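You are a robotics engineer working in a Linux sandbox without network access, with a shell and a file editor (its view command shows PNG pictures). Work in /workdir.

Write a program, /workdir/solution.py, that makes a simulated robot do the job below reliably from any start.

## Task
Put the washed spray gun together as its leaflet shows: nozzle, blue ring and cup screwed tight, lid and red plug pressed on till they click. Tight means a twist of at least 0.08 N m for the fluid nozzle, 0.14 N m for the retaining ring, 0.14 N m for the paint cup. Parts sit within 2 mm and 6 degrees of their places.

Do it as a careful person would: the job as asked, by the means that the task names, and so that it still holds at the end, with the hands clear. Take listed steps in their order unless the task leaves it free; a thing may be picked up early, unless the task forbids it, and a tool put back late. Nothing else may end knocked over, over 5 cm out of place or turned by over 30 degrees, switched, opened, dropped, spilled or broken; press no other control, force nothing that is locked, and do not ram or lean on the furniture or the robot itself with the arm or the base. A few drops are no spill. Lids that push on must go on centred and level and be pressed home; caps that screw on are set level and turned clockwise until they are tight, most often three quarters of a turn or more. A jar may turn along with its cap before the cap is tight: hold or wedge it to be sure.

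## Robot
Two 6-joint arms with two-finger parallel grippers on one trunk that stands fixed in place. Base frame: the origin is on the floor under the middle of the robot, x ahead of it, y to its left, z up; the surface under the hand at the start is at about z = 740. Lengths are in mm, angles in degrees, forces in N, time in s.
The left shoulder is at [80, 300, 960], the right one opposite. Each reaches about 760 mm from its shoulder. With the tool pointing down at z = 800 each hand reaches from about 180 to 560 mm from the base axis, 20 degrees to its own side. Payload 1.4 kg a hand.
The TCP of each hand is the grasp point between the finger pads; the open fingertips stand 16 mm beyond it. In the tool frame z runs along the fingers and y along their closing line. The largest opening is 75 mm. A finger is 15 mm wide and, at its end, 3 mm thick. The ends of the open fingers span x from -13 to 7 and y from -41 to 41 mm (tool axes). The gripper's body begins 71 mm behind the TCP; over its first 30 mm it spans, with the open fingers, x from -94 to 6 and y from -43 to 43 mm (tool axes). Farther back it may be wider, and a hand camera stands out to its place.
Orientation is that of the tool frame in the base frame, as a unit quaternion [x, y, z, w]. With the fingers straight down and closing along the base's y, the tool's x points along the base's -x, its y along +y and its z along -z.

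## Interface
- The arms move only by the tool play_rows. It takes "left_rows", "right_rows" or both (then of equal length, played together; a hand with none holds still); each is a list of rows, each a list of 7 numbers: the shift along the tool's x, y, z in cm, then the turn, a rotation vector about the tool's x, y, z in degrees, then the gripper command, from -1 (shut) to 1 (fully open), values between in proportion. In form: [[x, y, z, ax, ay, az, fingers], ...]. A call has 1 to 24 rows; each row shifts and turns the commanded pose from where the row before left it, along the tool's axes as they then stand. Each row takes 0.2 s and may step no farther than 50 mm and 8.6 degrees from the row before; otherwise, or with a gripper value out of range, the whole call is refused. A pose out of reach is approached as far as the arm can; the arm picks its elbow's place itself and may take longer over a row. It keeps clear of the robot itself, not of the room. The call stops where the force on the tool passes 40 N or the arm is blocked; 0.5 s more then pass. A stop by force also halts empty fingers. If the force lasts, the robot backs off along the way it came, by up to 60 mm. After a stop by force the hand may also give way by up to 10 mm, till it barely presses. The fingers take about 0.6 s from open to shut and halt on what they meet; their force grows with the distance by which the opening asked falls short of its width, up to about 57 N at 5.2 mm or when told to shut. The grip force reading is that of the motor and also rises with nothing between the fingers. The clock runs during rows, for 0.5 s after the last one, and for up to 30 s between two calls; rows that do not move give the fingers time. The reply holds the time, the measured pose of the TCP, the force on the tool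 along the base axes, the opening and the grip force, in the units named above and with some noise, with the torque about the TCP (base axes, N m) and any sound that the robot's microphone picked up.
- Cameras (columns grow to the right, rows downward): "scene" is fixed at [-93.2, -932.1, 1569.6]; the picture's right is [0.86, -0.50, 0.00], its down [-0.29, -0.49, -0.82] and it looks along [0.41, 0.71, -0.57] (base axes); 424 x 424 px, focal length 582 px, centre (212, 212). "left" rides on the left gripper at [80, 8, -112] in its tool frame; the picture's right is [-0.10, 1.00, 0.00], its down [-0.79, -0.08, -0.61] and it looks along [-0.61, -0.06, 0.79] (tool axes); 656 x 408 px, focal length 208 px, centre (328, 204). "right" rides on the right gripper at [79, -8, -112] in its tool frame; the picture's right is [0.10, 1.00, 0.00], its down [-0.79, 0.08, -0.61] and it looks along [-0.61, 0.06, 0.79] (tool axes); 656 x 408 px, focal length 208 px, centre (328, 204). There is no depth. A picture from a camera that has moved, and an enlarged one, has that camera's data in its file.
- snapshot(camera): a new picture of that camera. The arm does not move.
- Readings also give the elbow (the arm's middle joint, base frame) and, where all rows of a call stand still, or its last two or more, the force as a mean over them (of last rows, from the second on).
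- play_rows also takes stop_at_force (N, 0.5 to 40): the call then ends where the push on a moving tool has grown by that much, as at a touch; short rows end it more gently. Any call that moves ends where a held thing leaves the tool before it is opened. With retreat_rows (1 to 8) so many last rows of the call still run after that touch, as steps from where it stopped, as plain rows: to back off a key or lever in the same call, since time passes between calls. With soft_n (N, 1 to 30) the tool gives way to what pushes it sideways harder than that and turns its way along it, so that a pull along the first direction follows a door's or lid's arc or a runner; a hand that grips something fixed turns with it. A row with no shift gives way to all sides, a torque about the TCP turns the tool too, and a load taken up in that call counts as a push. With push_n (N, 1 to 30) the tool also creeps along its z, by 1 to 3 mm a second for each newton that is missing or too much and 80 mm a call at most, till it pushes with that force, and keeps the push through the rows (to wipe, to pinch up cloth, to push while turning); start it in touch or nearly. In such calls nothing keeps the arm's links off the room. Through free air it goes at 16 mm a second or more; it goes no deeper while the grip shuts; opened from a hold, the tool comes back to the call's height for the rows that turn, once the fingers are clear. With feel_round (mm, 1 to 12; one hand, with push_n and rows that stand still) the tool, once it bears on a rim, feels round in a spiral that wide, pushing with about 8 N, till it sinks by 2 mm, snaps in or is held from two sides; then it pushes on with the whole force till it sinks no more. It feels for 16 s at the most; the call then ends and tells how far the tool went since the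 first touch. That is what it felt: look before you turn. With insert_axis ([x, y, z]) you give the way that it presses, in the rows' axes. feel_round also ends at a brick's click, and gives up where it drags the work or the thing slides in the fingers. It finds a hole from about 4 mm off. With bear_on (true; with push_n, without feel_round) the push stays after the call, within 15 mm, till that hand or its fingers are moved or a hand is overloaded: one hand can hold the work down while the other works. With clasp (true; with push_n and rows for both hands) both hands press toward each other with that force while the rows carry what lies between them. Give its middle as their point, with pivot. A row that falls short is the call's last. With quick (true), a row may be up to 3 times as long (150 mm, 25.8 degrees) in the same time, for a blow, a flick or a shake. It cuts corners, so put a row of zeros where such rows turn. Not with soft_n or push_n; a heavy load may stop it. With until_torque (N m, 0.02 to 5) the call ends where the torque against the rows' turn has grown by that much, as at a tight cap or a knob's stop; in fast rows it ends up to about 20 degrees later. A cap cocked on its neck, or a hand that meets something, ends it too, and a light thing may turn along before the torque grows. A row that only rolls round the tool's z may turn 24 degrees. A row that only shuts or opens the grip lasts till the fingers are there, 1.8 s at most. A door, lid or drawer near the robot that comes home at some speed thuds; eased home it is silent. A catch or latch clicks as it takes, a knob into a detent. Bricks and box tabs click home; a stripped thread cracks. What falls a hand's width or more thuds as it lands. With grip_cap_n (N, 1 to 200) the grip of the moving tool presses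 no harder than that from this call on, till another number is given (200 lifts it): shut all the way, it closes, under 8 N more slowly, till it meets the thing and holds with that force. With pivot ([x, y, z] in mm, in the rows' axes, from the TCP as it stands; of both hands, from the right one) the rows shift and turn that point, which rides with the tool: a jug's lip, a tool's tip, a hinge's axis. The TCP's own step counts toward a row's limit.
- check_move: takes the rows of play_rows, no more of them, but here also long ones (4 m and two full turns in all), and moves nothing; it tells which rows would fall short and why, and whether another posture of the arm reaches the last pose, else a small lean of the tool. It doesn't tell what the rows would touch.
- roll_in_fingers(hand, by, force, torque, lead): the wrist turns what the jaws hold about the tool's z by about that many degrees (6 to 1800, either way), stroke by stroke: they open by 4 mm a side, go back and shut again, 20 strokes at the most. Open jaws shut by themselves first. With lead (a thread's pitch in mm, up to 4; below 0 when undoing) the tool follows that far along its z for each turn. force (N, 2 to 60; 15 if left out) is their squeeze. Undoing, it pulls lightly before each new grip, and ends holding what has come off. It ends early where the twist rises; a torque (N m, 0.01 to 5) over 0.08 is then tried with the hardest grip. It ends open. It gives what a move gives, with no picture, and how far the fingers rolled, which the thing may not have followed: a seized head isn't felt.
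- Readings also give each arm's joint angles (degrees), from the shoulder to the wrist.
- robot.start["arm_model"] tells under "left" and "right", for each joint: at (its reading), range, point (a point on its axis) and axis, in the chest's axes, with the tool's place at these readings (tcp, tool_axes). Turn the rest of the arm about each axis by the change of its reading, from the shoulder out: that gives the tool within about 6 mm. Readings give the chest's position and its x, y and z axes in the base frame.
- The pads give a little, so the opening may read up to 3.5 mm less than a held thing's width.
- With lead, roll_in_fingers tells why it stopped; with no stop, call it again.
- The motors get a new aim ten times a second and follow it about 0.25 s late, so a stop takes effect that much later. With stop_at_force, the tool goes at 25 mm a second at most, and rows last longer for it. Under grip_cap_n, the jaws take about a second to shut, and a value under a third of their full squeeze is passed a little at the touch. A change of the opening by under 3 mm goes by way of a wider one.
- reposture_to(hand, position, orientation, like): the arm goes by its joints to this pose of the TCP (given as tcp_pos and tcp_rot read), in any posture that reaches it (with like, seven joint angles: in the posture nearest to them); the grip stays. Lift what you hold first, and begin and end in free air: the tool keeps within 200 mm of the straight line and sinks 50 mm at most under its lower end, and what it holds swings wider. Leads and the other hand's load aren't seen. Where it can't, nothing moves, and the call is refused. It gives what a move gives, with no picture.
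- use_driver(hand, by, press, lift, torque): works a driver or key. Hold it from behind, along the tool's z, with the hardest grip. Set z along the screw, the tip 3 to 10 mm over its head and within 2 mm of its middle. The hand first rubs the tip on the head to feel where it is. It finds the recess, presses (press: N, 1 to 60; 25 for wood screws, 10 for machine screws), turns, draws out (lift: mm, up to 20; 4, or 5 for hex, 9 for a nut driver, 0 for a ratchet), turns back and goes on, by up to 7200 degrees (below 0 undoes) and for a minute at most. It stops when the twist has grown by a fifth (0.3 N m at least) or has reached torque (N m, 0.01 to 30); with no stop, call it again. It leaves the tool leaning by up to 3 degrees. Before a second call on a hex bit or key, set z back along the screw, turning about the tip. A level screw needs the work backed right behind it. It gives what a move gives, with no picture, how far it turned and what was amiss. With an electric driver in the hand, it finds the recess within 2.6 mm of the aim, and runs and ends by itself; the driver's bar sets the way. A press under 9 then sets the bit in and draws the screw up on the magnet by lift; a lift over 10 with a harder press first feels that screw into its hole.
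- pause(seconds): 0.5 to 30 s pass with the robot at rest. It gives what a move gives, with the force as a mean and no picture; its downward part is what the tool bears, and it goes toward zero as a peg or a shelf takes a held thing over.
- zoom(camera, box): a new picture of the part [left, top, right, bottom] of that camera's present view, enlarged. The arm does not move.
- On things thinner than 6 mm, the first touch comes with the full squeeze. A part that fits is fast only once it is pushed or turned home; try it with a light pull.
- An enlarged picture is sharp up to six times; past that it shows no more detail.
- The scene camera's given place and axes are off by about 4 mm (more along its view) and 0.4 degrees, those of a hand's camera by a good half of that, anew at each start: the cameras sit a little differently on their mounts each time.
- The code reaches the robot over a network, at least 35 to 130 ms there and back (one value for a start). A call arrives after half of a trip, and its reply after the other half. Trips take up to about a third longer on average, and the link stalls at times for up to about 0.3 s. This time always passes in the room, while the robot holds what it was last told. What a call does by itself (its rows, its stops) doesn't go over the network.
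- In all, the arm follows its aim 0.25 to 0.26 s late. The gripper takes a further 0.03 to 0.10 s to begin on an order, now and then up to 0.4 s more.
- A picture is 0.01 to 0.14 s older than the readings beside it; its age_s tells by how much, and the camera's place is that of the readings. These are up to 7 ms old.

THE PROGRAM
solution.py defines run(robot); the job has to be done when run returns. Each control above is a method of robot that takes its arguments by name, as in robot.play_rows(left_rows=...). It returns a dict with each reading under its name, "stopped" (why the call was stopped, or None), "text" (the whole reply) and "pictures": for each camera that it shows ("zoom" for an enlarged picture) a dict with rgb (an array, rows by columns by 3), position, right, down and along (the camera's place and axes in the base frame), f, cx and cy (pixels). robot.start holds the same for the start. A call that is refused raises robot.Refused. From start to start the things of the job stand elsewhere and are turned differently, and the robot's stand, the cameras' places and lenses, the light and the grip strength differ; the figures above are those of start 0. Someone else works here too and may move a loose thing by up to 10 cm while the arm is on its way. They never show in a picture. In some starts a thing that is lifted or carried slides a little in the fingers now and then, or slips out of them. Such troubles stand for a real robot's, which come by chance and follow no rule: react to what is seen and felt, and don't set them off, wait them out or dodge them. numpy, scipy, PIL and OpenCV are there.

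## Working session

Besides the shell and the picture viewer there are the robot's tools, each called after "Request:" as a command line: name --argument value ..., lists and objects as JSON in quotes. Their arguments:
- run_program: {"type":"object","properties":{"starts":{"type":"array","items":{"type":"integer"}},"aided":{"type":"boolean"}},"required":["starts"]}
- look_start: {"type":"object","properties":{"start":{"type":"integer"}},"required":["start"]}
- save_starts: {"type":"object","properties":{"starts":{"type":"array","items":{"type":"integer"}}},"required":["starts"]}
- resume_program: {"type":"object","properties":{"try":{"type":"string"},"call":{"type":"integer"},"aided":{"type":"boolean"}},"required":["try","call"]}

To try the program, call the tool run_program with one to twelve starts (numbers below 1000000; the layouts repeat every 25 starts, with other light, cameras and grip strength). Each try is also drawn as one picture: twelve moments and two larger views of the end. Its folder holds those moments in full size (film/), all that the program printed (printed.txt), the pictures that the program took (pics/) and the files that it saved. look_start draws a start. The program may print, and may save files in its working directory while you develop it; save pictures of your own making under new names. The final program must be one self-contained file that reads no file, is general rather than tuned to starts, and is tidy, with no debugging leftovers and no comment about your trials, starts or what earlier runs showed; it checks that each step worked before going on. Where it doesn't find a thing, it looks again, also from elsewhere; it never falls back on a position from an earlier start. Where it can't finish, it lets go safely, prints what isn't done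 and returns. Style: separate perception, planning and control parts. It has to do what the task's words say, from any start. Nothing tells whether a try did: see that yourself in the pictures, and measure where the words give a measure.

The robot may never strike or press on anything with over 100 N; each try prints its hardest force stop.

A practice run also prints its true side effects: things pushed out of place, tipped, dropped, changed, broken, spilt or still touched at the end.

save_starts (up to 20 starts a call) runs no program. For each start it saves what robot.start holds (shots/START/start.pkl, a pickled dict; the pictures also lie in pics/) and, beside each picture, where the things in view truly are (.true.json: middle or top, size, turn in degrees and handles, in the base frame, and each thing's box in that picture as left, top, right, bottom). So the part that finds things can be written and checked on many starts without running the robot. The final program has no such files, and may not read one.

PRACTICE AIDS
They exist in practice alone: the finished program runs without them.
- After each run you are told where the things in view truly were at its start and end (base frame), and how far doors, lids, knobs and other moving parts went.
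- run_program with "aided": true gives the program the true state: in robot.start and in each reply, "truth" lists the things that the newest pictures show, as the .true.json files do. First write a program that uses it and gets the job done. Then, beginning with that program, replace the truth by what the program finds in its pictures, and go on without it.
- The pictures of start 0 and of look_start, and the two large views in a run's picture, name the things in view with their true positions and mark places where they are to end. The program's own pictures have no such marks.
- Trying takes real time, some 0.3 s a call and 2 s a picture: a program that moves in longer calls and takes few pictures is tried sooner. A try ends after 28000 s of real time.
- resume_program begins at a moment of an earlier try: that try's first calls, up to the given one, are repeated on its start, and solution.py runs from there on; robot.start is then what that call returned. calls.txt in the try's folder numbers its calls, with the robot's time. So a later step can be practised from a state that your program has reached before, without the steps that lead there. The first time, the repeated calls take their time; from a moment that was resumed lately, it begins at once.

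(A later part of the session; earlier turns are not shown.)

View /workdir/runs/042_start18/film.png

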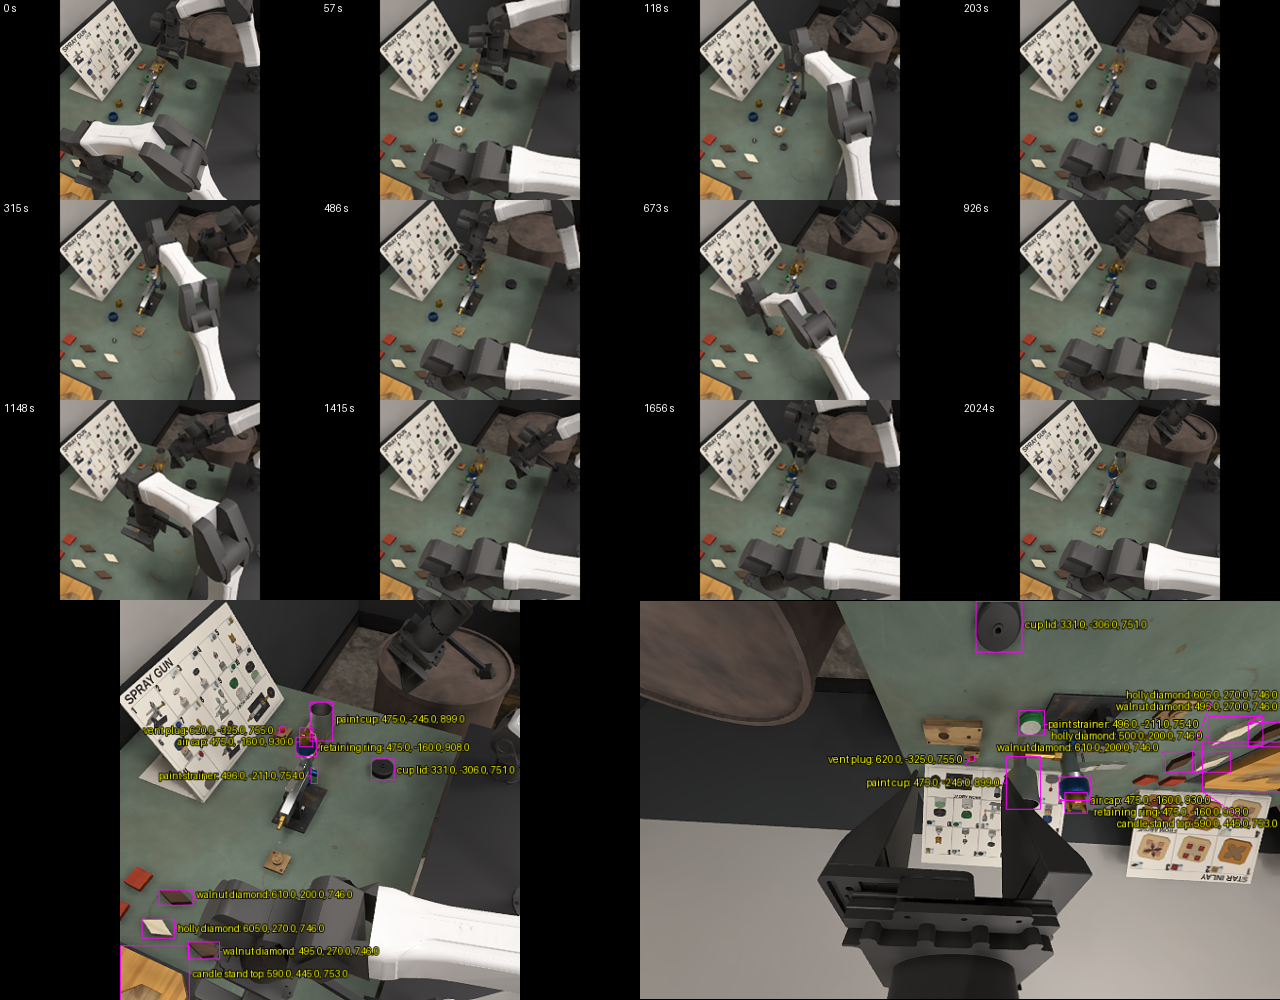

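```bash
cd /workdir && ls && wc -l src/*.py && cat src/k_plan.py
```

```text
build.sh
cache
dev
old
pics
runs
shots
solution.py
src
start0
   300 src/a_geom.py
   142 src/b_calib.py
    84 src/c_table.py
   320 src/d_fit.py
   117 src/e_parts.py
   155 src/f_survey.py
   100 src/g_close.py
    51 src/h_bench.py
   339 src/k_plan.py
   319 src/m_control.py
   224 src/n_scout.py
   337 src/o_fitter.py
   137 src/p_job.py
  2625 total


# =====================================================================================
# Planning: what is in the way
# =====================================================================================

@dataclass
class Obstacle:
    """A box, or with `round` a cylinder about its z, grown by `pad`."""
    pose: Pose
    half: tuple
    pad: float = 0.0
    round: bool = False


def rod(a, b, radius):
    along = unit(np.subtract(b, a) + 1e-6)
    across = unit(np.cross(along, [0.6, 0.48, 0.64]))
    axes = np.array([across, np.cross(along, across), along]).T
    return Obstacle(Pose(np.add(a, b) / 2, axes), (0, 0, np.linalg.norm(np.subtract(b, a)) / 2), radius)


def drum(frame, radius, low, high):
    return Obstacle(frame @ upright([0, 0, (low + high) / 2]), (radius, radius, (high - low) / 2), round=True)


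def block(frame, x, y, z):
    return Obstacle(frame @ upright(np.mean([x, y, z], axis=1)), np.ptp([x, y, z], axis=1) / 2)


class Room:
    """A set of obstacles that tells the distance to the nearest."""

    def __init__(self, obstacles):
        self.places = np.array([o.pose.p for o in obstacles])[:, None]
        self.axes = np.array([o.pose.R for o in obstacles])
        self.halves = np.array([o.half for o in obstacles], float)[:, None]
        self.pads = np.array([o.pad for o in obstacles])[:, None]
        self.round = np.array([o.round for o in obstacles])

    def distance(self, points):
        local = np.abs((points - self.places) @ self.axes)
        local[self.round, :, 0] = np.hypot(local[self.round, :, 0], local[self.round, :, 1])
        local[self.round, :, 1] = 0
        beyond = local - self.halves
        return (np.linalg.norm(np.maximum(beyond, 0), axis=2) + np.minimum(beyond.max(2), 0) - self.pads).min(0)


def gun_obstacles(gun):
    """gun: the frame at the top of the head, with x toward the handle."""
    aside, height = INLET_FROM_HEAD
    inlet = gun @ upright([-aside, 0, height])
    handle = gun @ Pose(np.array([71.5, 0, -112.5]), turn([0, 14.4, 0]))
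    rods = [((128, 0, -125), (148, 0, -130), 8), ((15, 0, -52), (92, 0, -65), 10), ((-15, 0, -76), (-aside, 0, -76), 11),
            ((0, -28, -103), (0, 28, -103), 11)]
    return ([drum(gun, 7, -21, 0), drum(gun, 18, -145, -20.7), drum(inlet, 7, -13, 0), drum(inlet, 11, -35, -12),
             block(handle, (-59, 59), (-12, 12), (-16, 16)),
             block(gun, (50, 90), (-28, 28), (-181, -96)), block(gun, (-32, 112), (-42, 42), (-181, -174))]
            + [rod(gun.out(a), gun.out(b), radius) for a, b, radius in rods])


def body_obstacle(body):
    return drum(body.pose, body.shape.radius, body.shape.bottom, body.shape.top)


CAMERA_BALL = (np.array([75.0, 0.0, -121.0]), 25.0)


def arm_obstacles(arm, q):
    """One arm as it stands in the way of the other, with the berth that the robot keeps between them."""
    tool, joints = arm.model.tool(q), arm.model.joints(q)
    wide = arm.opening / 2
    solids = [rod(joints[1], joints[2], 50), rod(joints[2], joints[3], 45), rod(joints[3], joints[4], 42),
              rod(joints[4], tool.out([-44, 0, -110]), 42), block(tool, (-94, 8), (-wide - 40, wide + 40), (-101, -50)),
              block(tool, (-60, 7), (-wide - 25, wide + 25), (-50, -20)), block(tool, (-25, 7), (-wide - 10, wide + 10), (-20, 16)),
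              rod(tool.out([0, 0, -120]), tool.out(CAMERA_BALL[0]), CAMERA_BALL[1] + 8)]
    return [replace(solid, pad=solid.pad + 25) for solid in solids]


def strung(a, b, count):
    return np.linspace(np.array(a, float), np.array(b, float), count)


def finger_points(opening):
    """Points on the edges of the fingers, in the tool frame."""
    edges = [strung(a, b, 5) for solid in hand_solids(opening)[:4] for a, b in zip(solid[:4], solid[4:])]
    return np.vstack(edges)


def bulk_balls(model, q):
    """Balls that cover the arm and the hand, but for the fingers."""
    tool, joints = model.tool(q), model.joints(q)
    plate = [(x, y, -85) for x in (-80, -44, -8) for y in (-31, 0, 31)]
    groups = [(tool.out(plate), 22), (tool.out(strung((10, 0, -120), (60, 0, -120), 3)), 18), (tool.out([CAMERA_BALL[0]]), CAMERA_BALL[1]),
              (strung(tool.out([-44, 0, -120]), joints[4], 3), 40), (strung(joints[4], joints[3], 3), 42), (strung(joints[3], joints[2], 7), 45)]
    return np.vstack([g for g, _ in groups]), np.concatenate([np.full(len(g), radius) for g, radius in groups])


def load_points(body):
    """Points round a held body, in its pose's parent frame."""
    angles = np.radians(np.arange(0, 360, 30))
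    heights = np.linspace(0, body.shape.top, 4)
    return body.pose.out([(body.shape.radius * np.cos(a), body.shape.radius * np.sin(a), z) for a in angles for z in heights])


# =====================================================================================
# Planning: grasps, viewpoints and paths
# =====================================================================================

FINGER_GAP = 6.0        # between each open finger and the part, where there is room
LEANS = range(10, 56, 5)


@dataclass
class Grasp:
    body: Body          # the part, as it was seen
    pose: Pose          # of the tool on it
    width: float
    opening: float
    lift: np.ndarray    # the way from there into free air
    put: float = 0.0    # the hand's heading at the gun
    span: tuple = ()    # the headings that it can have there; none if the grasp only serves to move the part

    def on(self, body):
        """The tool's pose on the part as it is seen now."""
        if body.lies:
            twist = wrap(bearing(body.axis) - bearing(self.body.axis))
        else:
            twist = wrap(body.yaw - self.body.yaw, 60) * (body.shape.period == 60)
        return self.pose.turned(UP * twist, self.body.middle).shifted(body.middle - self.body.middle)


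def grasp_pose(part, foot, heading, lean):
    """The tool's pose that holds the upright part, whose lowest point is at foot, between the fingertips."""
    axes = tool_axes(heading, lean)
    short = np.interp(lean, (12, 37, 60, 85), (5, 0, 0, -5))
    return Pose(foot + part.pinch * UP - short * level_way(heading) - axes @ FINGER_CORNER, axes)


def kept_over(floor, pose):
    """The tool's pose, raised as far as its fingers need to clear the floor."""
    return pose.shifted(UP * max(floor + 1 - pose.out(finger_points(0))[:, 2].min(), 0))


def fitting_holds(part, body, facing, lean):
    """Poses of the tool in which it holds the part so that this stands upright when the hand has that lean."""
    if body.lies:
        headings = [bearing(body.axis)]
    else:
        headings = facing + (wrap(body.yaw - facing, 60) + np.array([-60, 0, 60]) if part.by_flats else np.arange(-90, 91, 10))
    poses = [grasp_pose(part, body.pose.p, heading, lean).turned(swing(UP, body.axis), body.pose.p) for heading in headings]
    return [kept_over(body.lowest, pose) for pose in poses] if body.lies else poses


def moving_holds(part, body, facing):
    """Further holds that serve to move the part, as (the tool's pose, the width between the fingers, a cost).

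    The fingers may stop short of the middle of a far part, and take a lying one by its ends.
    """
    if not body.lies:
        high = replace(part, pinch=part.highest_pinch)
        poses = [pose for lean in (0, 15, 30, 45, 50, 52, 54, 56, 58) for pose in fitting_holds(high, body, facing, lean)]
        return [(pose.shifted(-short * part.width * level_way(tool_heading(pose))), part.width, 10 * short)
                for pose in poses for short in ((0, 0.07, 0.14, 0.2) if abs(wrap(tool_heading(pose) - facing)) < 31 else (0,))]
    across, holds = (body.pose.out([0, 0, part.pinch + 3]), part.width, 0), []
    for aside, (point, width, cost) in zip((0, 180, 90, -90), [across] * 2 + [(body.middle, part.shape.top, 1)] * 2):
        for lean in range(-30, 51, 10) if width < 60 else ():
            axes = tool_axes(bearing(body.axis) + aside, lean)
            holds.append((kept_over(body.lowest, Pose(point - axes @ [0, 0, 11], axes)), width, cost))
    return holds


def free_spots(bench, name, shoulder):
    """Places on the table with room round them for a hand and the named part, the handiest first."""
    spots = np.array([(x, y, bench.table + 5) for x in range(330, 601, 30) for y in range(-360, 361, 30)])
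    room = Room(bench.things(name)).distance(spots)
    merit = np.minimum(room, 80) - 0.2 * np.abs(np.linalg.norm((spots - shoulder)[:, :2], axis=1) - 400)
    return [spots[n] - 5 * UP for n in np.argsort(-merit) if room[n] > 40][:6]


class Planner:
    """Judges the poses of one arm among obstacles."""
    BERTH = 16.0        # kept on the way

    def __init__(self, arm, obstacles, tried=()):
        self.arm, self.model, self.room = arm, arm.model, Room(obstacles)
        self.shoulder = arm.chain.shoulder
        self.tried = tried      # poses of the tool in grasps that came to nothing

    def angles(self, pose):
        """Joint angles for a pose, or None."""
        facing = self.facing(pose.p)
        q = self.model.motor_angles(pose, np.array([-facing, 25, 90, 30, 90, 0.6 * wrap(tool_heading(pose) - facing)]))
        return q if q is not None and self.arm.chain.margin(q) > 3 and self.model.bend(q) > 32 else None

    def clearances(self, q, opening, load=None, graze=0.0):
        """How far the fingers, with what they hold, and the rest of the arm stay from everything.

        The fingers count as `graze` higher than they are, where they are meant to come near what is below.
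        """
        tool = self.model.tool(q)
        tips = finger_points(opening) if load is None else np.vstack([finger_points(opening), load_points(load)])
        centres, radii = bulk_balls(self.model, q)
        gaps = self.room.distance(np.vstack([tool.out(tips) + graze * UP, centres]))
        return gaps[:len(tips)].min(), (gaps[len(tips):] - radii).min()

    def clearance(self, q):
        return min(self.clearances(q, self.arm.opening, self.arm.load))

    def cost(self, pose, opening, tip_room=6.0):
        """Low for a pose well within reach and well clear; infinite for one that cannot be had."""
        q = self.angles(pose)
        if q is None:
            return np.inf
        tips, bulk = self.clearances(q, opening, graze=4.0)
        if tips < tip_room / 3 or bulk < 4:
            return np.inf
        tight = [1 - self.arm.chain.margin(q) / 20, 1 - (self.model.bend(q) - 32) / 30, 1 - tips / tip_room, 1 - bulk / 25]
        return float((np.maximum(tight, 0) ** 2).sum())

    def facing(self, point):
        return bearing(point - self.shoulder)

    def is_free(self, start, goal):
        """Whether the straight way between two postures keeps its berth, or near its ends what they have."""
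        tools = [self.arm.chain.pose(q) for q in (start, goal)]
        length = np.linalg.norm(tools[1].p - tools[0].p) + 3 * np.abs(goal - start).max()
        first, last = (min(gap, 0.7 * gap) for gap in map(self.clearance, (start, goal)))
        return all(self.clearance(start + t * (goal - start)) >= min(self.BERTH, first + 0.06 * t * length, last + 0.06 * (1 - t) * length)
                   for t in np.linspace(0, 1, int(length / 20) + 3)[1:-1])

    def path(self, goal):
        """Joint angles to pass on a free way to the goal, ending with it; or None."""
        start = self.arm.q
        if self.clearance(goal) < 1:
            return None
        if self.is_free(start, goal):
            return [goal]
        exits, entries = ([end] + [q for q in self.retreats(end) if self.is_free(end, q)] for end in (start, goal))
        ways = [[a, *between, b] for a in exits for b in entries for between in ([], [self.rest_angles()])]
        for way in sorted(ways, key=lambda w: np.abs(np.diff([start, *w, goal], axis=0)).max(1).sum()):
            if all(self.is_free(a, b) for a, b in zip(way, way[1:])):
                return [q for q in way if q is not start and q is not goal] + [goal]
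        return None

    def retreats(self, q):
        """Postures in free air above and behind this one."""
        tool = self.model.tool(q)
        back = -level_way(self.facing(tool.p))
        shifts = [UP * up + back * far for up, far in ((50, 0), (110, 20), (180, 60), (20, 80), (100, 130), (260, 100))]
        return [q for q in (self.angles(tool.shifted(shift)) for shift in shifts) if q is not None and self.clearance(q) > self.BERTH]

    def rest_angles(self):
        side = SIDE[self.arm.hand]
        return self.angles(Pose(np.array([300, side * 340, 1000.0]), tool_axes(side * 5, 30)))

    def blockage(self, eye, body):
        """Zero where the eye has a free sight of the body; it grows as obstacles come between."""
        way = unit(eye - body.middle)
        line = strung(body.middle + way * (body.shape.reach + 20), eye - way * 50, 20)
        return max(0.0, 1 - self.room.distance(line).min() / min(body.shape.radius + 6, 20))

    def viewpoint(self, point, headings, elevations, distances, dislike):
        """Joint angles from which the camera sees the point below its fingers, or None. dislike: a cost for each place of the camera."""
        best, best_cost = None, np.inf
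        for heading, elevation, distance in itertools.product(headings, elevations, distances):
            eye = point - distance * (level_way(heading) * np.cos(elevation * RAD) - UP * np.sin(elevation * RAD))
            for below in (22, 32, 12):
                cost = dislike(eye) + distance / 500 + abs(below - 22) / 100
                if cost < best_cost:
                    axes = tool_axes(heading, 52.4 - elevation + below)
                    pose = Pose(eye - axes @ self.model.mount().p, axes)
                    cost += self.cost(pose, self.arm.opening, tip_room=40)
                    if cost < best_cost:
                        best, best_cost = pose, cost
        return None if best is None else self.angles(best)

    def turning_span(self, part, foot, lean, rise):
        """The widest run of headings in which the hand can hold the part at this place and rise from it, and the cost of each."""
        headings = self.facing(foot) + np.arange(-70, 71, 10)
        poses = [grasp_pose(part, foot, heading, lean) for heading in headings]
        costs = np.array([np.inf if self.angles(pose.shifted(rise * UP)) is None else self.cost(pose, part.width + 2 * FINGER_GAP) for pose in poses])
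        runs = [list(run) for good, run in itertools.groupby(range(len(costs)), lambda n: costs[n] < 0.45) if good]
        run = max(runs, key=len, default=[])
        return headings[run], costs[run]

    def best_turning(self, part, foot, rise):
        """The lean at which the hand can turn the part farthest at this place, and the lowest and highest heading; or None."""
        spans = [(lean, self.turning_span(part, foot, lean, rise)[0]) for lean in LEANS]
        lean, span = max(spans, key=lambda pair: min(len(pair[1]), 14) - abs(pair[0] - 28) / 15)
        return (lean, span[0], span[-1]) if len(span) > 3 else None

    def approach(self, body, pose, width, gap):
        """The cost of taking the body in this pose and lifting it clear, and the grasp; or None."""
        opening, heading = width + 2 * gap, tool_heading(pose)
        cost = self.cost(pose, opening) + (wrap(heading - self.facing(pose.p)) / 200) ** 2
        rise = 2 * body.middle[2] - body.lowest + 25 - pose.out(FINGER_CORNER)[2]
        for slant in (0.0, 0.6) if np.isfinite(cost) else ():
            lift = rise * (UP - slant * level_way(heading))
            worst = max(self.cost(pose.shifted(lift * share), opening) for share in (0.5, 1))
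            if np.isfinite(worst):
                cost += min(self.blockage(pose.out(self.model.mount().p) + lift / 2, body), 1)
                cost += sum(0.4 for other in self.tried if np.linalg.norm(rotvec(other.R @ pose.R.T)) < 15)
                return cost + worst / 2 + slant / 4, Grasp(body, pose, width, opening, lift)
        return None

    def fitting_grasp(self, part, body, seat, rise, yaw, gap):
        """The best way to take the part and bring it to a seat, or None. yaw: how it should stand there, or None."""
        best, best_cost = None, np.inf
        for lean in range(50, 96, 5) if body.lies else LEANS:
            takes = [self.approach(body, pose, part.width, gap) for pose in fitting_holds(part, body, self.facing(body.middle), lean)]
            span, costs = self.turning_span(part, seat, lean, rise) if any(takes) else ((), ())
            if len(span) < (3 if part.fit == "screw" else 1):
                continue
            middle = (span[0] + span[-1]) / 2
            for cost, grasp in filter(None, takes):
                wanted = middle if yaw is None or body.lies else middle + wrap(tool_heading(grasp.pose) + yaw - body.yaw - middle, 180)
                put = float(np.clip(wanted, span[0], span[-1]))
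                cost += ((lean - 30) / 50) ** 2 + np.interp(put, span, costs)
                cost += ((put - middle) / 70) ** 2 + (put != wanted) + max(0, 1 - np.ptp(span) / 70)
                if cost < best_cost:
                    best, best_cost = replace(grasp, put=put, span=(span[0], span[-1])), cost
        return best

    def moving_grasps(self, part, body, gap):
        """The ways to take the part that only serve to move it, the best first."""
        takes = [(take[0] + cost, take[1]) for pose, width, cost in moving_holds(part, body, self.facing(body.middle))
                 if (take := self.approach(body, pose, width, gap))]
        return [grasp for _, grasp in sorted(takes, key=lambda take: take[0])]

    def new_places(self, grasp, spots):
        """The places at these spots in which the hand can leave the part from this grasp, as (body, the tool's pose)."""
        body = grasp.body
        for spot, aside in itertools.product(spots, (0, 40, -40, 80, -80, 105, -105)):
            twist = UP * wrap(self.facing(spot) + aside - (bearing(body.axis) if body.lies else tool_heading(grasp.pose)))
            shift = spot - [*body.middle[:2], body.lowest]
            place = body.turned(twist).shifted(shift), grasp.pose.turned(twist, body.middle).shifted(shift)
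            if self.approach(*place, grasp.width, FINGER_GAP):
                yield place
```

```bash
cd /workdir && cat src/a_geom.py src/b_calib.py src/c_table.py
```

```text
"""Puts the spray gun together as its leaflet shows.

Lengths are in mm and angles in degrees, in the base frame unless said otherwise.
"""
import itertools
import re
from dataclasses import dataclass, field, replace

import cv2
import numpy as np
from scipy.sparse.csgraph import connected_components
from scipy.spatial import ConvexHull
from scipy.spatial.transform import Rotation

# =====================================================================================
# Geometry and kinematics
# =====================================================================================

UP = np.array([0.0, 0.0, 1.0])
RAD = np.pi / 180
HANDS = ("left", "right")
SIDE = {"left": 1.0, "right": -1.0}


def unit(v):
    v = np.asarray(v, float)
    return v / np.linalg.norm(v, axis=-1, keepdims=True)


def skew(v):
    """Cross-product matrices of one or many vectors."""
    v = np.asarray(v, float)
    s = np.zeros(v.shape[:-1] + (3, 3))
    s[..., 0, 1], s[..., 0, 2], s[..., 1, 2] = -v[..., 2], v[..., 1], -v[..., 0]
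    return s - np.swapaxes(s, -1, -2)


def turn(rotvec):
    """Rotation matrix of a rotation vector in degrees."""
    return cv2.Rodrigues(np.asarray(rotvec, float) * RAD)[0]


def rotvec(matrix):
    """Rotation vector, in degrees, of a rotation matrix."""
    return Rotation.from_matrix(matrix).as_rotvec(degrees=True)


def nearest_rotation(matrix):
    u, _, vt = np.linalg.svd(matrix)
    return u @ vt


def angle_between(a, b):
    return np.degrees(np.arccos(np.clip(unit(a) @ unit(b), -1, 1)))


def swing(a, b):
    """The least turn, as a rotation vector, that takes one direction to another."""
    return unit(np.cross(a, b) + [1e-9, 0, 0]) * angle_between(a, b)


def bearing(v):
    return np.degrees(np.arctan2(v[1], v[0]))


def wrap(angle, period=360.0):
    return (angle + period / 2) % period - period / 2


def level_way(heading):
    return np.array([np.cos(heading * RAD), np.sin(heading * RAD), 0.0])


@dataclass
class Pose:
    """A place p and axes R (columns)."""
    p: np.ndarray
    R: np.ndarray

    def __matmul__(self, other):
        return Pose(self.p + self.R @ other.p, self.R @ other.R)

    def inverse(self):
        return Pose(-self.R.T @ self.p, self.R.T)

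    def out(self, points):
        """From this frame into its parent."""
        return np.asarray(points, float) @ self.R.T + self.p

    def into(self, points):
        """From the parent into this frame."""
        return (np.asarray(points, float) - self.p) @ self.R

    def shifted(self, by):
        return Pose(self.p + by, self.R)

    def turned(self, by, about):
        r = turn(by)
        return Pose(about + r @ (self.p - about), r @ self.R)


def tool_axes(heading, lean, roll=0.0):
    """Fingers pointing down, leaned by `lean` toward `heading`; with no roll they close level."""
    down = np.diag([-1.0, 1.0, -1.0])
    return turn([0, 0, heading]) @ turn([0, -lean, 0]) @ down @ turn([0, 0, roll])


def tool_heading(tool):
    return bearing(np.cross(tool.R[:, 1], UP))


@dataclass
class Posture:
    """An arm at some joint angles: its tool, and a point on and the direction of each joint's axis."""
    tool: Pose
    points: np.ndarray
    axes: np.ndarray

    def jacobian(self, point=None):
        """Shift of a point on the tool (mm) and turn of the tool (degrees) per degree of each joint."""
        lever = (self.tool.p if point is None else point) - self.points
        return np.vstack([(skew(self.axes) @ lever[..., None])[..., 0].T * RAD, self.axes.T])

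    def weight(self):
        """Rough torque (N m) of the arm's own weight on each joint."""
        points = self.points
        centres = np.vstack([(points[[0, 1, 2, 4, 5]] + points[[0, 2, 3, 4, 5]]) / 2, self.tool.out([-40, 0, -100])])
        borne = np.triu(np.tile([0, 14.4, 9.6, 4.6, 3.9, 7.8], (6, 1)))
        lever = (borne @ centres - borne.sum(1)[:, None] * points) / 1000
        return self.axes[:, 1] * lever[:, 0] - self.axes[:, 0] * lever[:, 1]


class Chain:
    """The six joints of one arm, as the robot describes them."""
    USED = [0, 1, 3, 4, 5, 6]

    def __init__(self, start, hand):
        model = start["arm_model"][hand]
        chest = np.round(start["chest position"])
        self.at = np.array(model["at"])[self.USED]
        self.range = np.array(model["range"])[self.USED]
        self.home = Posture(Pose(np.array(model["tcp"]) + chest, nearest_rotation(np.array(model["tool_axes"]).T)),
                            np.array(model["point"])[self.USED] + chest, unit(np.array(model["axis"])[self.USED]))
        self.shoulder, self.crosses = self.home.points[0], skew(self.home.axes)

    def posture(self, q):
        home, angles = self.home, ((q - self.at) * RAD)[:, None, None]
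        links = np.tile(np.eye(4), (6, 1, 1))
        links[:, :3, :3] += np.sin(angles) * self.crosses + (1 - np.cos(angles)) * (self.crosses @ self.crosses)
        links[:, :3, 3] = home.points - (links[:, :3, :3] @ home.points[..., None])[..., 0]
        links = np.array(list(itertools.accumulate(links, np.matmul)))
        turns, shifts = links[:, :3, :3], links[:, :3, 3]
        return Posture(Pose(shifts[-1], turns[-1]) @ home.tool,
                       (turns @ home.points[..., None])[..., 0] + shifts, (turns @ home.axes[..., None])[..., 0])

    def pose(self, q):
        return self.posture(q).tool

    def solve(self, goal, guess, forward=None):
        """Joint angles near the guess that give this pose, or None. forward: the pose for given angles, if not the chain's own."""
        q = np.array(guess, float)
        for _ in range(24):
            posture = self.posture(q)
            tool = forward(q) if forward else posture.tool
            miss = np.r_[goal.p - tool.p, cv2.Rodrigues(goal.R @ tool.R.T)[0].ravel() / RAD]
            if np.abs(miss).max() < (0.02 if forward else 0.002):
                return q
            jac = posture.jacobian()
            step = np.linalg.solve(jac.T @ jac + 1e-3 * np.eye(6), jac.T @ miss)
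            q += step * min(1.0, 20 / np.abs(step).max())
        return None

    def margin(self, q):
        """How far the nearest joint is from its end."""
        return np.minimum(q - self.range[:, 0], self.range[:, 1] - q).min()


class ArmModel:
    """Where a hand and its camera truly are for given motor readings.

    Its parameters: six joint offsets, three compliances (shoulder, elbow, wrist), the play of the joints,
    a shift of the hand, and the shift and turn of the camera on its mount. The offsets come with a shift of
    their own, which keeps the TCP true at home. The joints make these shifts together, so they stray far
    from their readings when the arm is stretched.
    """
    PRIOR = np.r_[np.zeros(6), 0.035, 0.04, 0.3, 0.12, np.zeros(9)]
    SPREAD = np.r_[0.6, 0.6, 0.6, 3, 3, 3, 0.015, 0.025, 0.07, 0.04, 4, 4, 4, 2, 2, 2, 0.2, 0.2, 0.2]
    OF_JOINTS = 13      # so many of them bear on the joints

    def __init__(self, start, hand):
        self.chain = Chain(start, hand)
        self.given_mount = self.chain.home.tool.inverse() @ camera_pose(start["pictures"][hand])
        self.home_shifts = self.chain.home.jacobian()[:3]
        self.params = self.PRIOR.copy()
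        self.stand = Pose(np.zeros(3), np.eye(3))       # sets the robot upright over the bench
        self.trim = np.zeros(3)                         # a local correction, from the last look at the gun

    def error_basis(self, q, slack):
        """Joint errors per unit of each parameter. slack: where each link rests in its play, -1 to 1."""
        posture = self.chain.posture(q)
        load, shifts = posture.weight(), np.linalg.inv(posture.jacobian())[:, :3]
        held = np.tanh(load / 0.15)
        basis = np.hstack([np.eye(6) - shifts @ self.home_shifts, np.zeros((6, 4)), shifts])
        basis[1, 6], basis[2, 7], basis[3:, 8] = load[1], load[2], load[3:]
        basis[:, 9] = held + (1 - np.abs(held)) * slack * [1, 1, 1, 0.5, 0.5, 0.5]
        return basis

    def errors(self, q, slack=0.0):
        return self.error_basis(q, slack) @ self.params[:self.OF_JOINTS]

    def tool(self, q, slack=0.0):
        return (self.stand @ self.chain.pose(q + self.errors(q, slack))).shifted(self.trim)

    def joints(self, q):
        """A point on the axis of each joint."""
        return self.stand.out(self.chain.posture(q + self.errors(q)).points)

    def mount(self):
        shift, tilt = self.params[self.OF_JOINTS:].reshape(2, 3)
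        return Pose(self.given_mount.p + shift, turn(tilt) @ self.given_mount.R)

    def bend(self, q):
        """The angle of the elbow, read or true, whichever is the straighter."""
        return q[2] + min(self.errors(q)[2], 0)

    def motor_angles(self, goal, guess, slack=0.0):
        """The readings at which the tool truly has this pose, or None."""
        q = self.chain.solve(goal, guess, lambda q: self.tool(q, slack))
        return q if q is not None and self.bend(q) > 26 else None


def camera_pose(picture):
    axes = np.array([picture["right"], picture["down"], picture["along"]], float).T
    return Pose(np.array(picture["position"], float), nearest_rotation(axes))


@dataclass
class View:
    """A picture of a hand's camera, with the state of the arm that took it."""
    rgb: np.ndarray
    f: float
    centre: np.ndarray
    hand: str
    q: np.ndarray
    slack: np.ndarray
    opening: float
    tool: Pose = None
    camera: Pose = None
    foreign: tuple = None       # the pose and opening of the other hand, where that is in the picture

    def project(self, points):
        """Pixels and depths of points."""
        local = self.camera.into(points)
        depth = np.maximum(local[..., 2:], 1e-6)
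        return self.f * local[..., :2] / depth + self.centre, local[..., 2]

    def rays(self, pixels):
        xy = (np.asarray(pixels, float) - self.centre) / self.f
        return unit(np.concatenate([xy, np.ones_like(xy[..., :1])], -1)) @ self.camera.R.T

    def redraw(self, image, plane, size, smoothing=cv2.INTER_LINEAR):
        """A picture of this view on another plane; zero where it shows nothing. plane: the way from the camera for (column, row, 1)."""
        lens = np.array([[self.f, 0, self.centre[0]], [0, self.f, self.centre[1]], [0, 0, 1]])
        mapping = lens @ self.camera.R.T @ plane
        drawn = cv2.warpPerspective(image, mapping, size, flags=smoothing | cv2.WARP_INVERSE_MAP)
        rows, columns = np.ogrid[:size[1], :size[0]]
        drawn[mapping[2, 0] * columns + mapping[2, 1] * rows + mapping[2, 2] < 20] = 0
        return drawn

    def shows(self, pixels, border=0):
        height, width = self.rgb.shape[:2]
        u, v = pixels[..., 0], pixels[..., 1]
        return (u >= border) & (v >= border) & (u <= width - 1 - border) & (v <= height - 1 - border)


def box_corners(x, y, z):
    return np.array([[a, b, c] for a in x for b in y for c in z], float)


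FINGER_SECTIONS = ((16, -6.5, 7, 2.6), (-6, -26, 7, 8.5), (-58, -70, 7, 40), (-72, -70, 7, 40))    # z, x from, x to, thickness
FINGER_CORNER = np.array([7.0, 0.0, 16.0])      # the lowest point of the fingers when the hand leans


def hand_solids(opening):
    """Convex pieces of the gripper, in the tool frame: the tips and roots of the fingers, and the body."""
    solids = []
    for sections in (FINGER_SECTIONS[:2], FINGER_SECTIONS[1:]):
        for side in (1, -1):
            solids.append(np.array([(x, side * (opening / 2 + y), z) for z, low, high, thick in sections
                                    for x, y in ((low, 0), (high, 0), (low + thick / 8, thick), (high - thick / 3, thick))]))
    return solids + [box_corners((-94, 6), (-45, 45), (-69, -101)), box_corners((-78, -10), (-34, 34), (-100, -190))]


def hand_mask(view, grow):
    """True where the camera's own hand may cover the picture, grown by so many pixels."""
    mask = np.zeros(view.rgb.shape[:2], np.uint8)
    for solid in hand_solids(view.opening):
        pixels = np.clip(view.project(view.tool.out(solid))[0], -2e4, 2e4)
        cv2.fillConvexPoly(mask, cv2.convexHull(np.round(pixels).astype(np.int32)), 1)
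    return cv2.dilate(mask, np.ones((2 * grow + 1,) * 2, np.uint8)) > 0


# =====================================================================================
# Perception: calibration of the arms from their own pictures
# =====================================================================================

def level_features(view):
    """Features of a picture, found after redrawing it as a level camera facing the bench would see it."""
    f, size = 400.0, (650, 820)
    facing = turn([0, 35, 0]) @ np.array([[0, 0, 1], [-1, 0, 0], [0, -1, 0.0]])
    layers = np.dstack([cv2.cvtColor(view.rgb, cv2.COLOR_RGB2GRAY), 255 * np.uint8(~hand_mask(view, 6))])
    sift = cv2.SIFT_create(nfeatures=1200, contrastThreshold=0.015)
    level, descriptors = [], []
    for corner in ((-size[0], -size[1] / 2), (0, -size[1] / 2)):       # half by half, which takes less memory
        plane = facing @ np.array([[1, 0, corner[0]], [0, 1, corner[1]], [0, 0, f]])
        grey, free = cv2.split(view.redraw(layers, plane, size, cv2.INTER_CUBIC))
        found = {k.pt: k for k in sift.detect(grey, cv2.erode(np.uint8(free > 127), np.ones((11, 11), np.uint8))) if 2.2 < k.size < 20}
        for k in found.values():
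            k.angle = 0
        if found:
            keys, described = sift.compute(grey, list(found.values()))
            level += [np.add(k.pt, corner) - 0.25 for k in keys]
            descriptors += list(described)
    if len(level) < 20:
        return None
    rays = unit(np.c_[level, np.full(len(level), f)] @ facing.T)
    return np.array(level), view.project(view.camera.p + rays)[0], np.array(descriptors)


def match_tracks(views):
    """Sightings (view, point, u, v) of points that three or more views show."""
    features = [level_features(view) for view in views]
    parent = {}

    def root(key):
        while parent.setdefault(key, key) != key:
            parent[key] = key = parent[parent[key]]
        return key

    for i, a in enumerate(features):
        for j, b in enumerate(features[:i]):
            if a is None or b is None:
                continue
            gap = (a[2] ** 2).sum(1)[:, None] + (b[2] ** 2).sum(1) - 2 * a[2] @ b[2].T
            best, second = np.partition(gap, 1, axis=1)[:, :2].T
            other = gap.argmin(1)
            mine = np.flatnonzero((best < 0.6 * second) & (best < 230 ** 2) & (gap.argmin(0)[other] == np.arange(len(gap))))
            for _ in range(3):      # one flat surface after another
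                if len(mine) < 10:
                    break
                _, fits = cv2.findHomography(a[0][mine], b[0][other[mine]], cv2.RANSAC, 2.5)
                if fits is None or fits.sum() < 9:
                    break
                for k in mine[fits[:, 0] > 0]:
                    first, last = root((i, k)), root((j, other[k]))
                    parent[first] = last
                mine = mine[fits[:, 0] == 0]
    groups = {}
    for key in list(parent):
        groups.setdefault(root(key), []).append(key)
    tracks = [t for t in groups.values() if len(t) >= 3 and len({i for i, _ in t}) == len(t)]
    return np.array([(i, n, *features[i][1][k]) for n, track in enumerate(tracks) for i, k in track]).reshape(-1, 4)


def meeting_points(origins, rays, index, count):
    """For each index, the point nearest to its rays; drawn gently to half a metre along them."""
    across = np.eye(3) * (1 + 1e-3) - rays[:, :, None] * rays[:, None, :]
    lhs, rhs = np.zeros((count, 3, 3)), np.zeros((count, 3))
    np.add.at(lhs, index, across)
    np.add.at(rhs, index, (across @ (origins + 500 * rays)[..., None])[..., 0])
    return np.linalg.solve(lhs, rhs[..., None])[..., 0]


def calibrate(models, views, sightings):
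    """Fits the arm models to the sightings by bundle adjustment and puts the views in their true places.

    Returns the points and each sighting's miss in pixels.
    """
    seen_in, index, pixels = sightings[:, 0].astype(int), sightings[:, 1].astype(int), sightings[:, 2:]
    count, size = index.max() + 1, len(ArmModel.PRIOR)
    origins = np.array([v.camera.p for v in views])[seen_in]
    points = meeting_points(origins, np.array([views[i].rays(px) for i, px in zip(seen_in, pixels)]), index, count)
    prior = np.r_[ArmModel.PRIOR, ArmModel.PRIOR, np.zeros(6 * len(views))]
    spread = np.r_[ArmModel.SPREAD, ArmModel.SPREAD, np.tile([0.07, 0.03, 0.03, 0.04, 0.07, 0.07], len(views))]
    state = prior.copy()
    f = np.array([v.f for v in views])[seen_in]
    centre = np.array([v.centre for v in views])[seen_in]
    rounds = 22
    for step in range(rounds + 1):
        link = np.zeros((6 * len(views), len(state)))       # camera motion per unknown
        for n, hand in enumerate(HANDS):
            models[hand].params = state[n * size:(n + 1) * size].copy()
        for i, view in enumerate(views):
            model, first, own = models[view.hand], HANDS.index(view.hand) * size, 2 * size + 6 * i
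            posture = model.chain.posture(view.q + model.errors(view.q, view.slack) + state[own:own + 6])
            view.tool = posture.tool
            view.camera = view.tool @ model.mount()
            jac, last = posture.jacobian(view.camera.p), first + ArmModel.OF_JOINTS
            rows = link[6 * i:6 * i + 6]
            rows[:, own:own + 6] = jac
            rows[:, first:last] = jac @ model.error_basis(view.q, view.slack)
            rows[:3, last:last + 3] = rows[3:, last + 3:last + 6] = view.tool.R
        axes = np.array([v.camera.R for v in views])[seen_in]
        offset = points[index] - np.array([v.camera.p for v in views])[seen_in]
        local = np.einsum("nij,ni->nj", axes, offset)
        depth = np.maximum(local[:, 2:], 20)
        miss = f[:, None] * local[:, :2] / depth + centre - pixels
        if step == rounds:
            return points, np.linalg.norm(miss, axis=1)
        weight = 1 / (1 + (miss ** 2).sum(1) / max(0.4, 25 * 0.7 ** step) ** 2) / max(0.35, 5 * 0.7 ** step) ** 2
        by_point = np.concatenate([np.tile(np.eye(2), (len(f), 1, 1)), -(local[:, :2] / depth)[..., None]], 2)
        by_point = (f[:, None] / depth)[..., None] * by_point @ axes.transpose(0, 2, 1)
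        by_camera = np.concatenate([-by_point, by_point @ skew(offset) * RAD], 2)
        wp, wc = (j.transpose(0, 2, 1) * weight[:, None, None] for j in (by_point, by_camera))
        h_point, g_point = np.tile(np.eye(3) * 2e-5, (count, 1, 1)), np.zeros((count, 3))
        h_camera, g_camera = np.zeros((len(views), 6, len(views), 6)), np.zeros((len(views), 6))
        mixed = np.zeros((len(views), 6, count, 3))
        np.add.at(h_point, index, wp @ by_point)
        np.add.at(g_point, index, (wp @ miss[..., None])[..., 0])
        np.add.at(h_camera, (seen_in, slice(None), seen_in), wc @ by_camera)
        np.add.at(g_camera, seen_in, (wc @ miss[..., None])[..., 0])
        mixed[seen_in, :, index] = wc @ by_point
        mixed = mixed.reshape(-1, count, 3)
        inverse = np.linalg.inv(h_point)
        through = np.einsum("cpi,pij->cpj", mixed, inverse).reshape(len(mixed), -1)
        reduced = h_camera.reshape(len(mixed), -1) - through @ mixed.reshape(len(mixed), -1).T
        pull = spread ** -2.0
        pull[2 * size:] /= 1 + (state[2 * size:] / (2.5 * spread[2 * size:])) ** 2      # a lone odd view counts little
        gradient = link.T @ (g_camera.ravel() - through @ g_point.ravel()) + (state - prior) * pull
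        change = -np.linalg.solve(link.T @ reduced @ link + np.diag(pull), gradient)
        state += change
        points = points - (inverse @ (g_point + np.einsum("cpi,c->pi", mixed, link @ change))[..., None])[..., 0]


def firm_points(views, sightings, points, misses):
    """The points whose places the sightings fix to a few millimetres."""
    index = sightings[:, 1].astype(int)
    offsets = points[index] - np.array([view.camera.p for view in views])[sightings[:, 0].astype(int)]
    rays, weights = unit(offsets), (misses < 1) * (views[0].f / 0.3) ** 2 / (offsets ** 2).sum(1)
    information = np.zeros((len(points), 3, 3))
    np.add.at(information, index, (np.eye(3) - rays[:, :, None] * rays[:, None]) * weights[:, None, None])
    return points[(np.linalg.eigvalsh(information)[:, 0] > 3.0 ** -2) & (np.bincount(index, misses > 1) < 0.2 * np.bincount(index))]


# =====================================================================================
# Perception: the table top
# =====================================================================================

class Grid:
    """Level cells over the part of the bench that the arms can reach."""

    def __init__(self, cell, x=(230, 800), y=(-480, 480)):
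        self.cell, self.origin = cell, np.array([x[0], y[0]], float)
        self.shape = int(np.ptp(x) / cell), int(np.ptp(y) / cell)
        self.places = self.place(np.dstack(np.indices(self.shape)))

    def place(self, index):
        return self.origin + self.cell * np.asarray(index, float)

    def lay(self, view, image, z):
        """What a picture of the view shows at the cells at this height; zero where it shows nothing."""
        corner = np.array([*self.origin, z]) - view.camera.p
        return view.redraw(image, np.array([[0, self.cell, 0], [self.cell, 0, 0], corner]).T, self.shape[::-1])


def tones(rgb):
    """Colours as logarithms: red against green, blue against green, and brightness."""
    red, green, blue = np.moveaxis(np.log(rgb.astype(np.float32) + 8), -1, 0)
    return np.stack([red - green, blue - green, (red + green + blue) / 3], -1)


class Palette:
    """How one camera renders colours: grey is taken from its own hand, the brightness from the table."""

    def __init__(self, views, table):
        grid = Grid(8, x=(280, 620), y=(-350, 350))
        laid = np.vstack([grid.lay(v, np.dstack([tones(v.rgb), np.float32(~hand_mask(v, 5))]), table).reshape(-1, 4) for v in views])
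        samples = laid[laid[:, 3] > 0.99, :3]
        usual = np.median(samples, 0)
        for _ in range(5):
            usual = np.median(samples[(np.abs(samples - usual) < [0.1, 0.1, 0.5]).all(1)], 0)
        hand = np.vstack([v.rgb[hand_mask(v, 0)] for v in views[::3]])
        grey = np.median(tones(hand[hand.mean(1) > np.median(hand)]), 0)
        self.zero = np.array([grey[0], grey[1], usual[2]], np.float32)
        self.table = usual - self.zero

    def tones(self, view):
        return tones(view.rgb) - self.zero


def fit_table(views, palettes, guess):
    """The plane on which the grain of the table agrees between the views: its height at the origin, and its two slopes."""
    grid, tile = Grid(2, x=(260, 700), y=(-400, 400)), 20
    grains = []
    for view in views:
        colours = palettes[view.hand].tones(view)
        like = (np.abs(cv2.GaussianBlur(colours, (0, 0), 1) - palettes[view.hand].table) < [0.15, 0.15, 0.5]).all(2)
        bare = cv2.erode(np.float32(like & ~hand_mask(view, 5)), np.ones((5, 5)))
        grains.append(np.dstack([colours[..., 2], bare]))
    heights, agreement = guess + np.arange(-30, 31, 2.0), []
    for z in heights:
        total = squares = count = 0
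        for view, grain in zip(views, grains):
            shade, bare = cv2.split(grid.lay(view, grain, z))
            bare = np.float32(bare > 0.99)
            smooth = cv2.GaussianBlur(shade * bare, (0, 0), 3) / (cv2.GaussianBlur(bare, (0, 0), 3) + 1e-3)
            fine = np.tanh((shade - smooth) * bare / 0.03)
            total, squares, count = total + fine, squares + fine ** 2, count + bare
        agreement.append(cv2.resize((total ** 2 - squares) / (count * (count - 1) + 20), None, fx=1 / tile, fy=1 / tile, interpolation=cv2.INTER_AREA).ravel())
    agreement = np.array(agreement)
    best = np.clip(agreement.argmax(0), 1, len(heights) - 2)
    below, here, above = (agreement[best + k, np.arange(len(best))] for k in (-1, 0, 1))
    sharpness = np.maximum(2 * here - below - above, 1e-6)
    z = heights[best] + np.clip((above - below) / sharpness, -1, 1)
    terms = np.c_[np.ones(len(z)), grid.places[tile // 2::tile, tile // 2::tile].reshape(-1, 2)]
    plane = np.array([np.median(z), 0, 0])
    for scale in (8, 5, 3, 2, 1.5, 1, 1):
        weight = np.sqrt(np.minimum(sharpness, np.median(sharpness))) / (1 + ((z - terms @ plane) / scale) ** 2)
        plane = np.linalg.lstsq(terms * weight[:, None], z * weight, rcond=None)[0]
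    return plane


def levelling(plane, pivot):
    """The turn about a point of the table that makes the table level, and the table's height then."""
    point = np.array([*pivot, plane[0] + plane[1:] @ pivot])
    return upright(np.zeros(3)).turned(swing([-plane[1], -plane[2], 1], UP), point), point[2]
```

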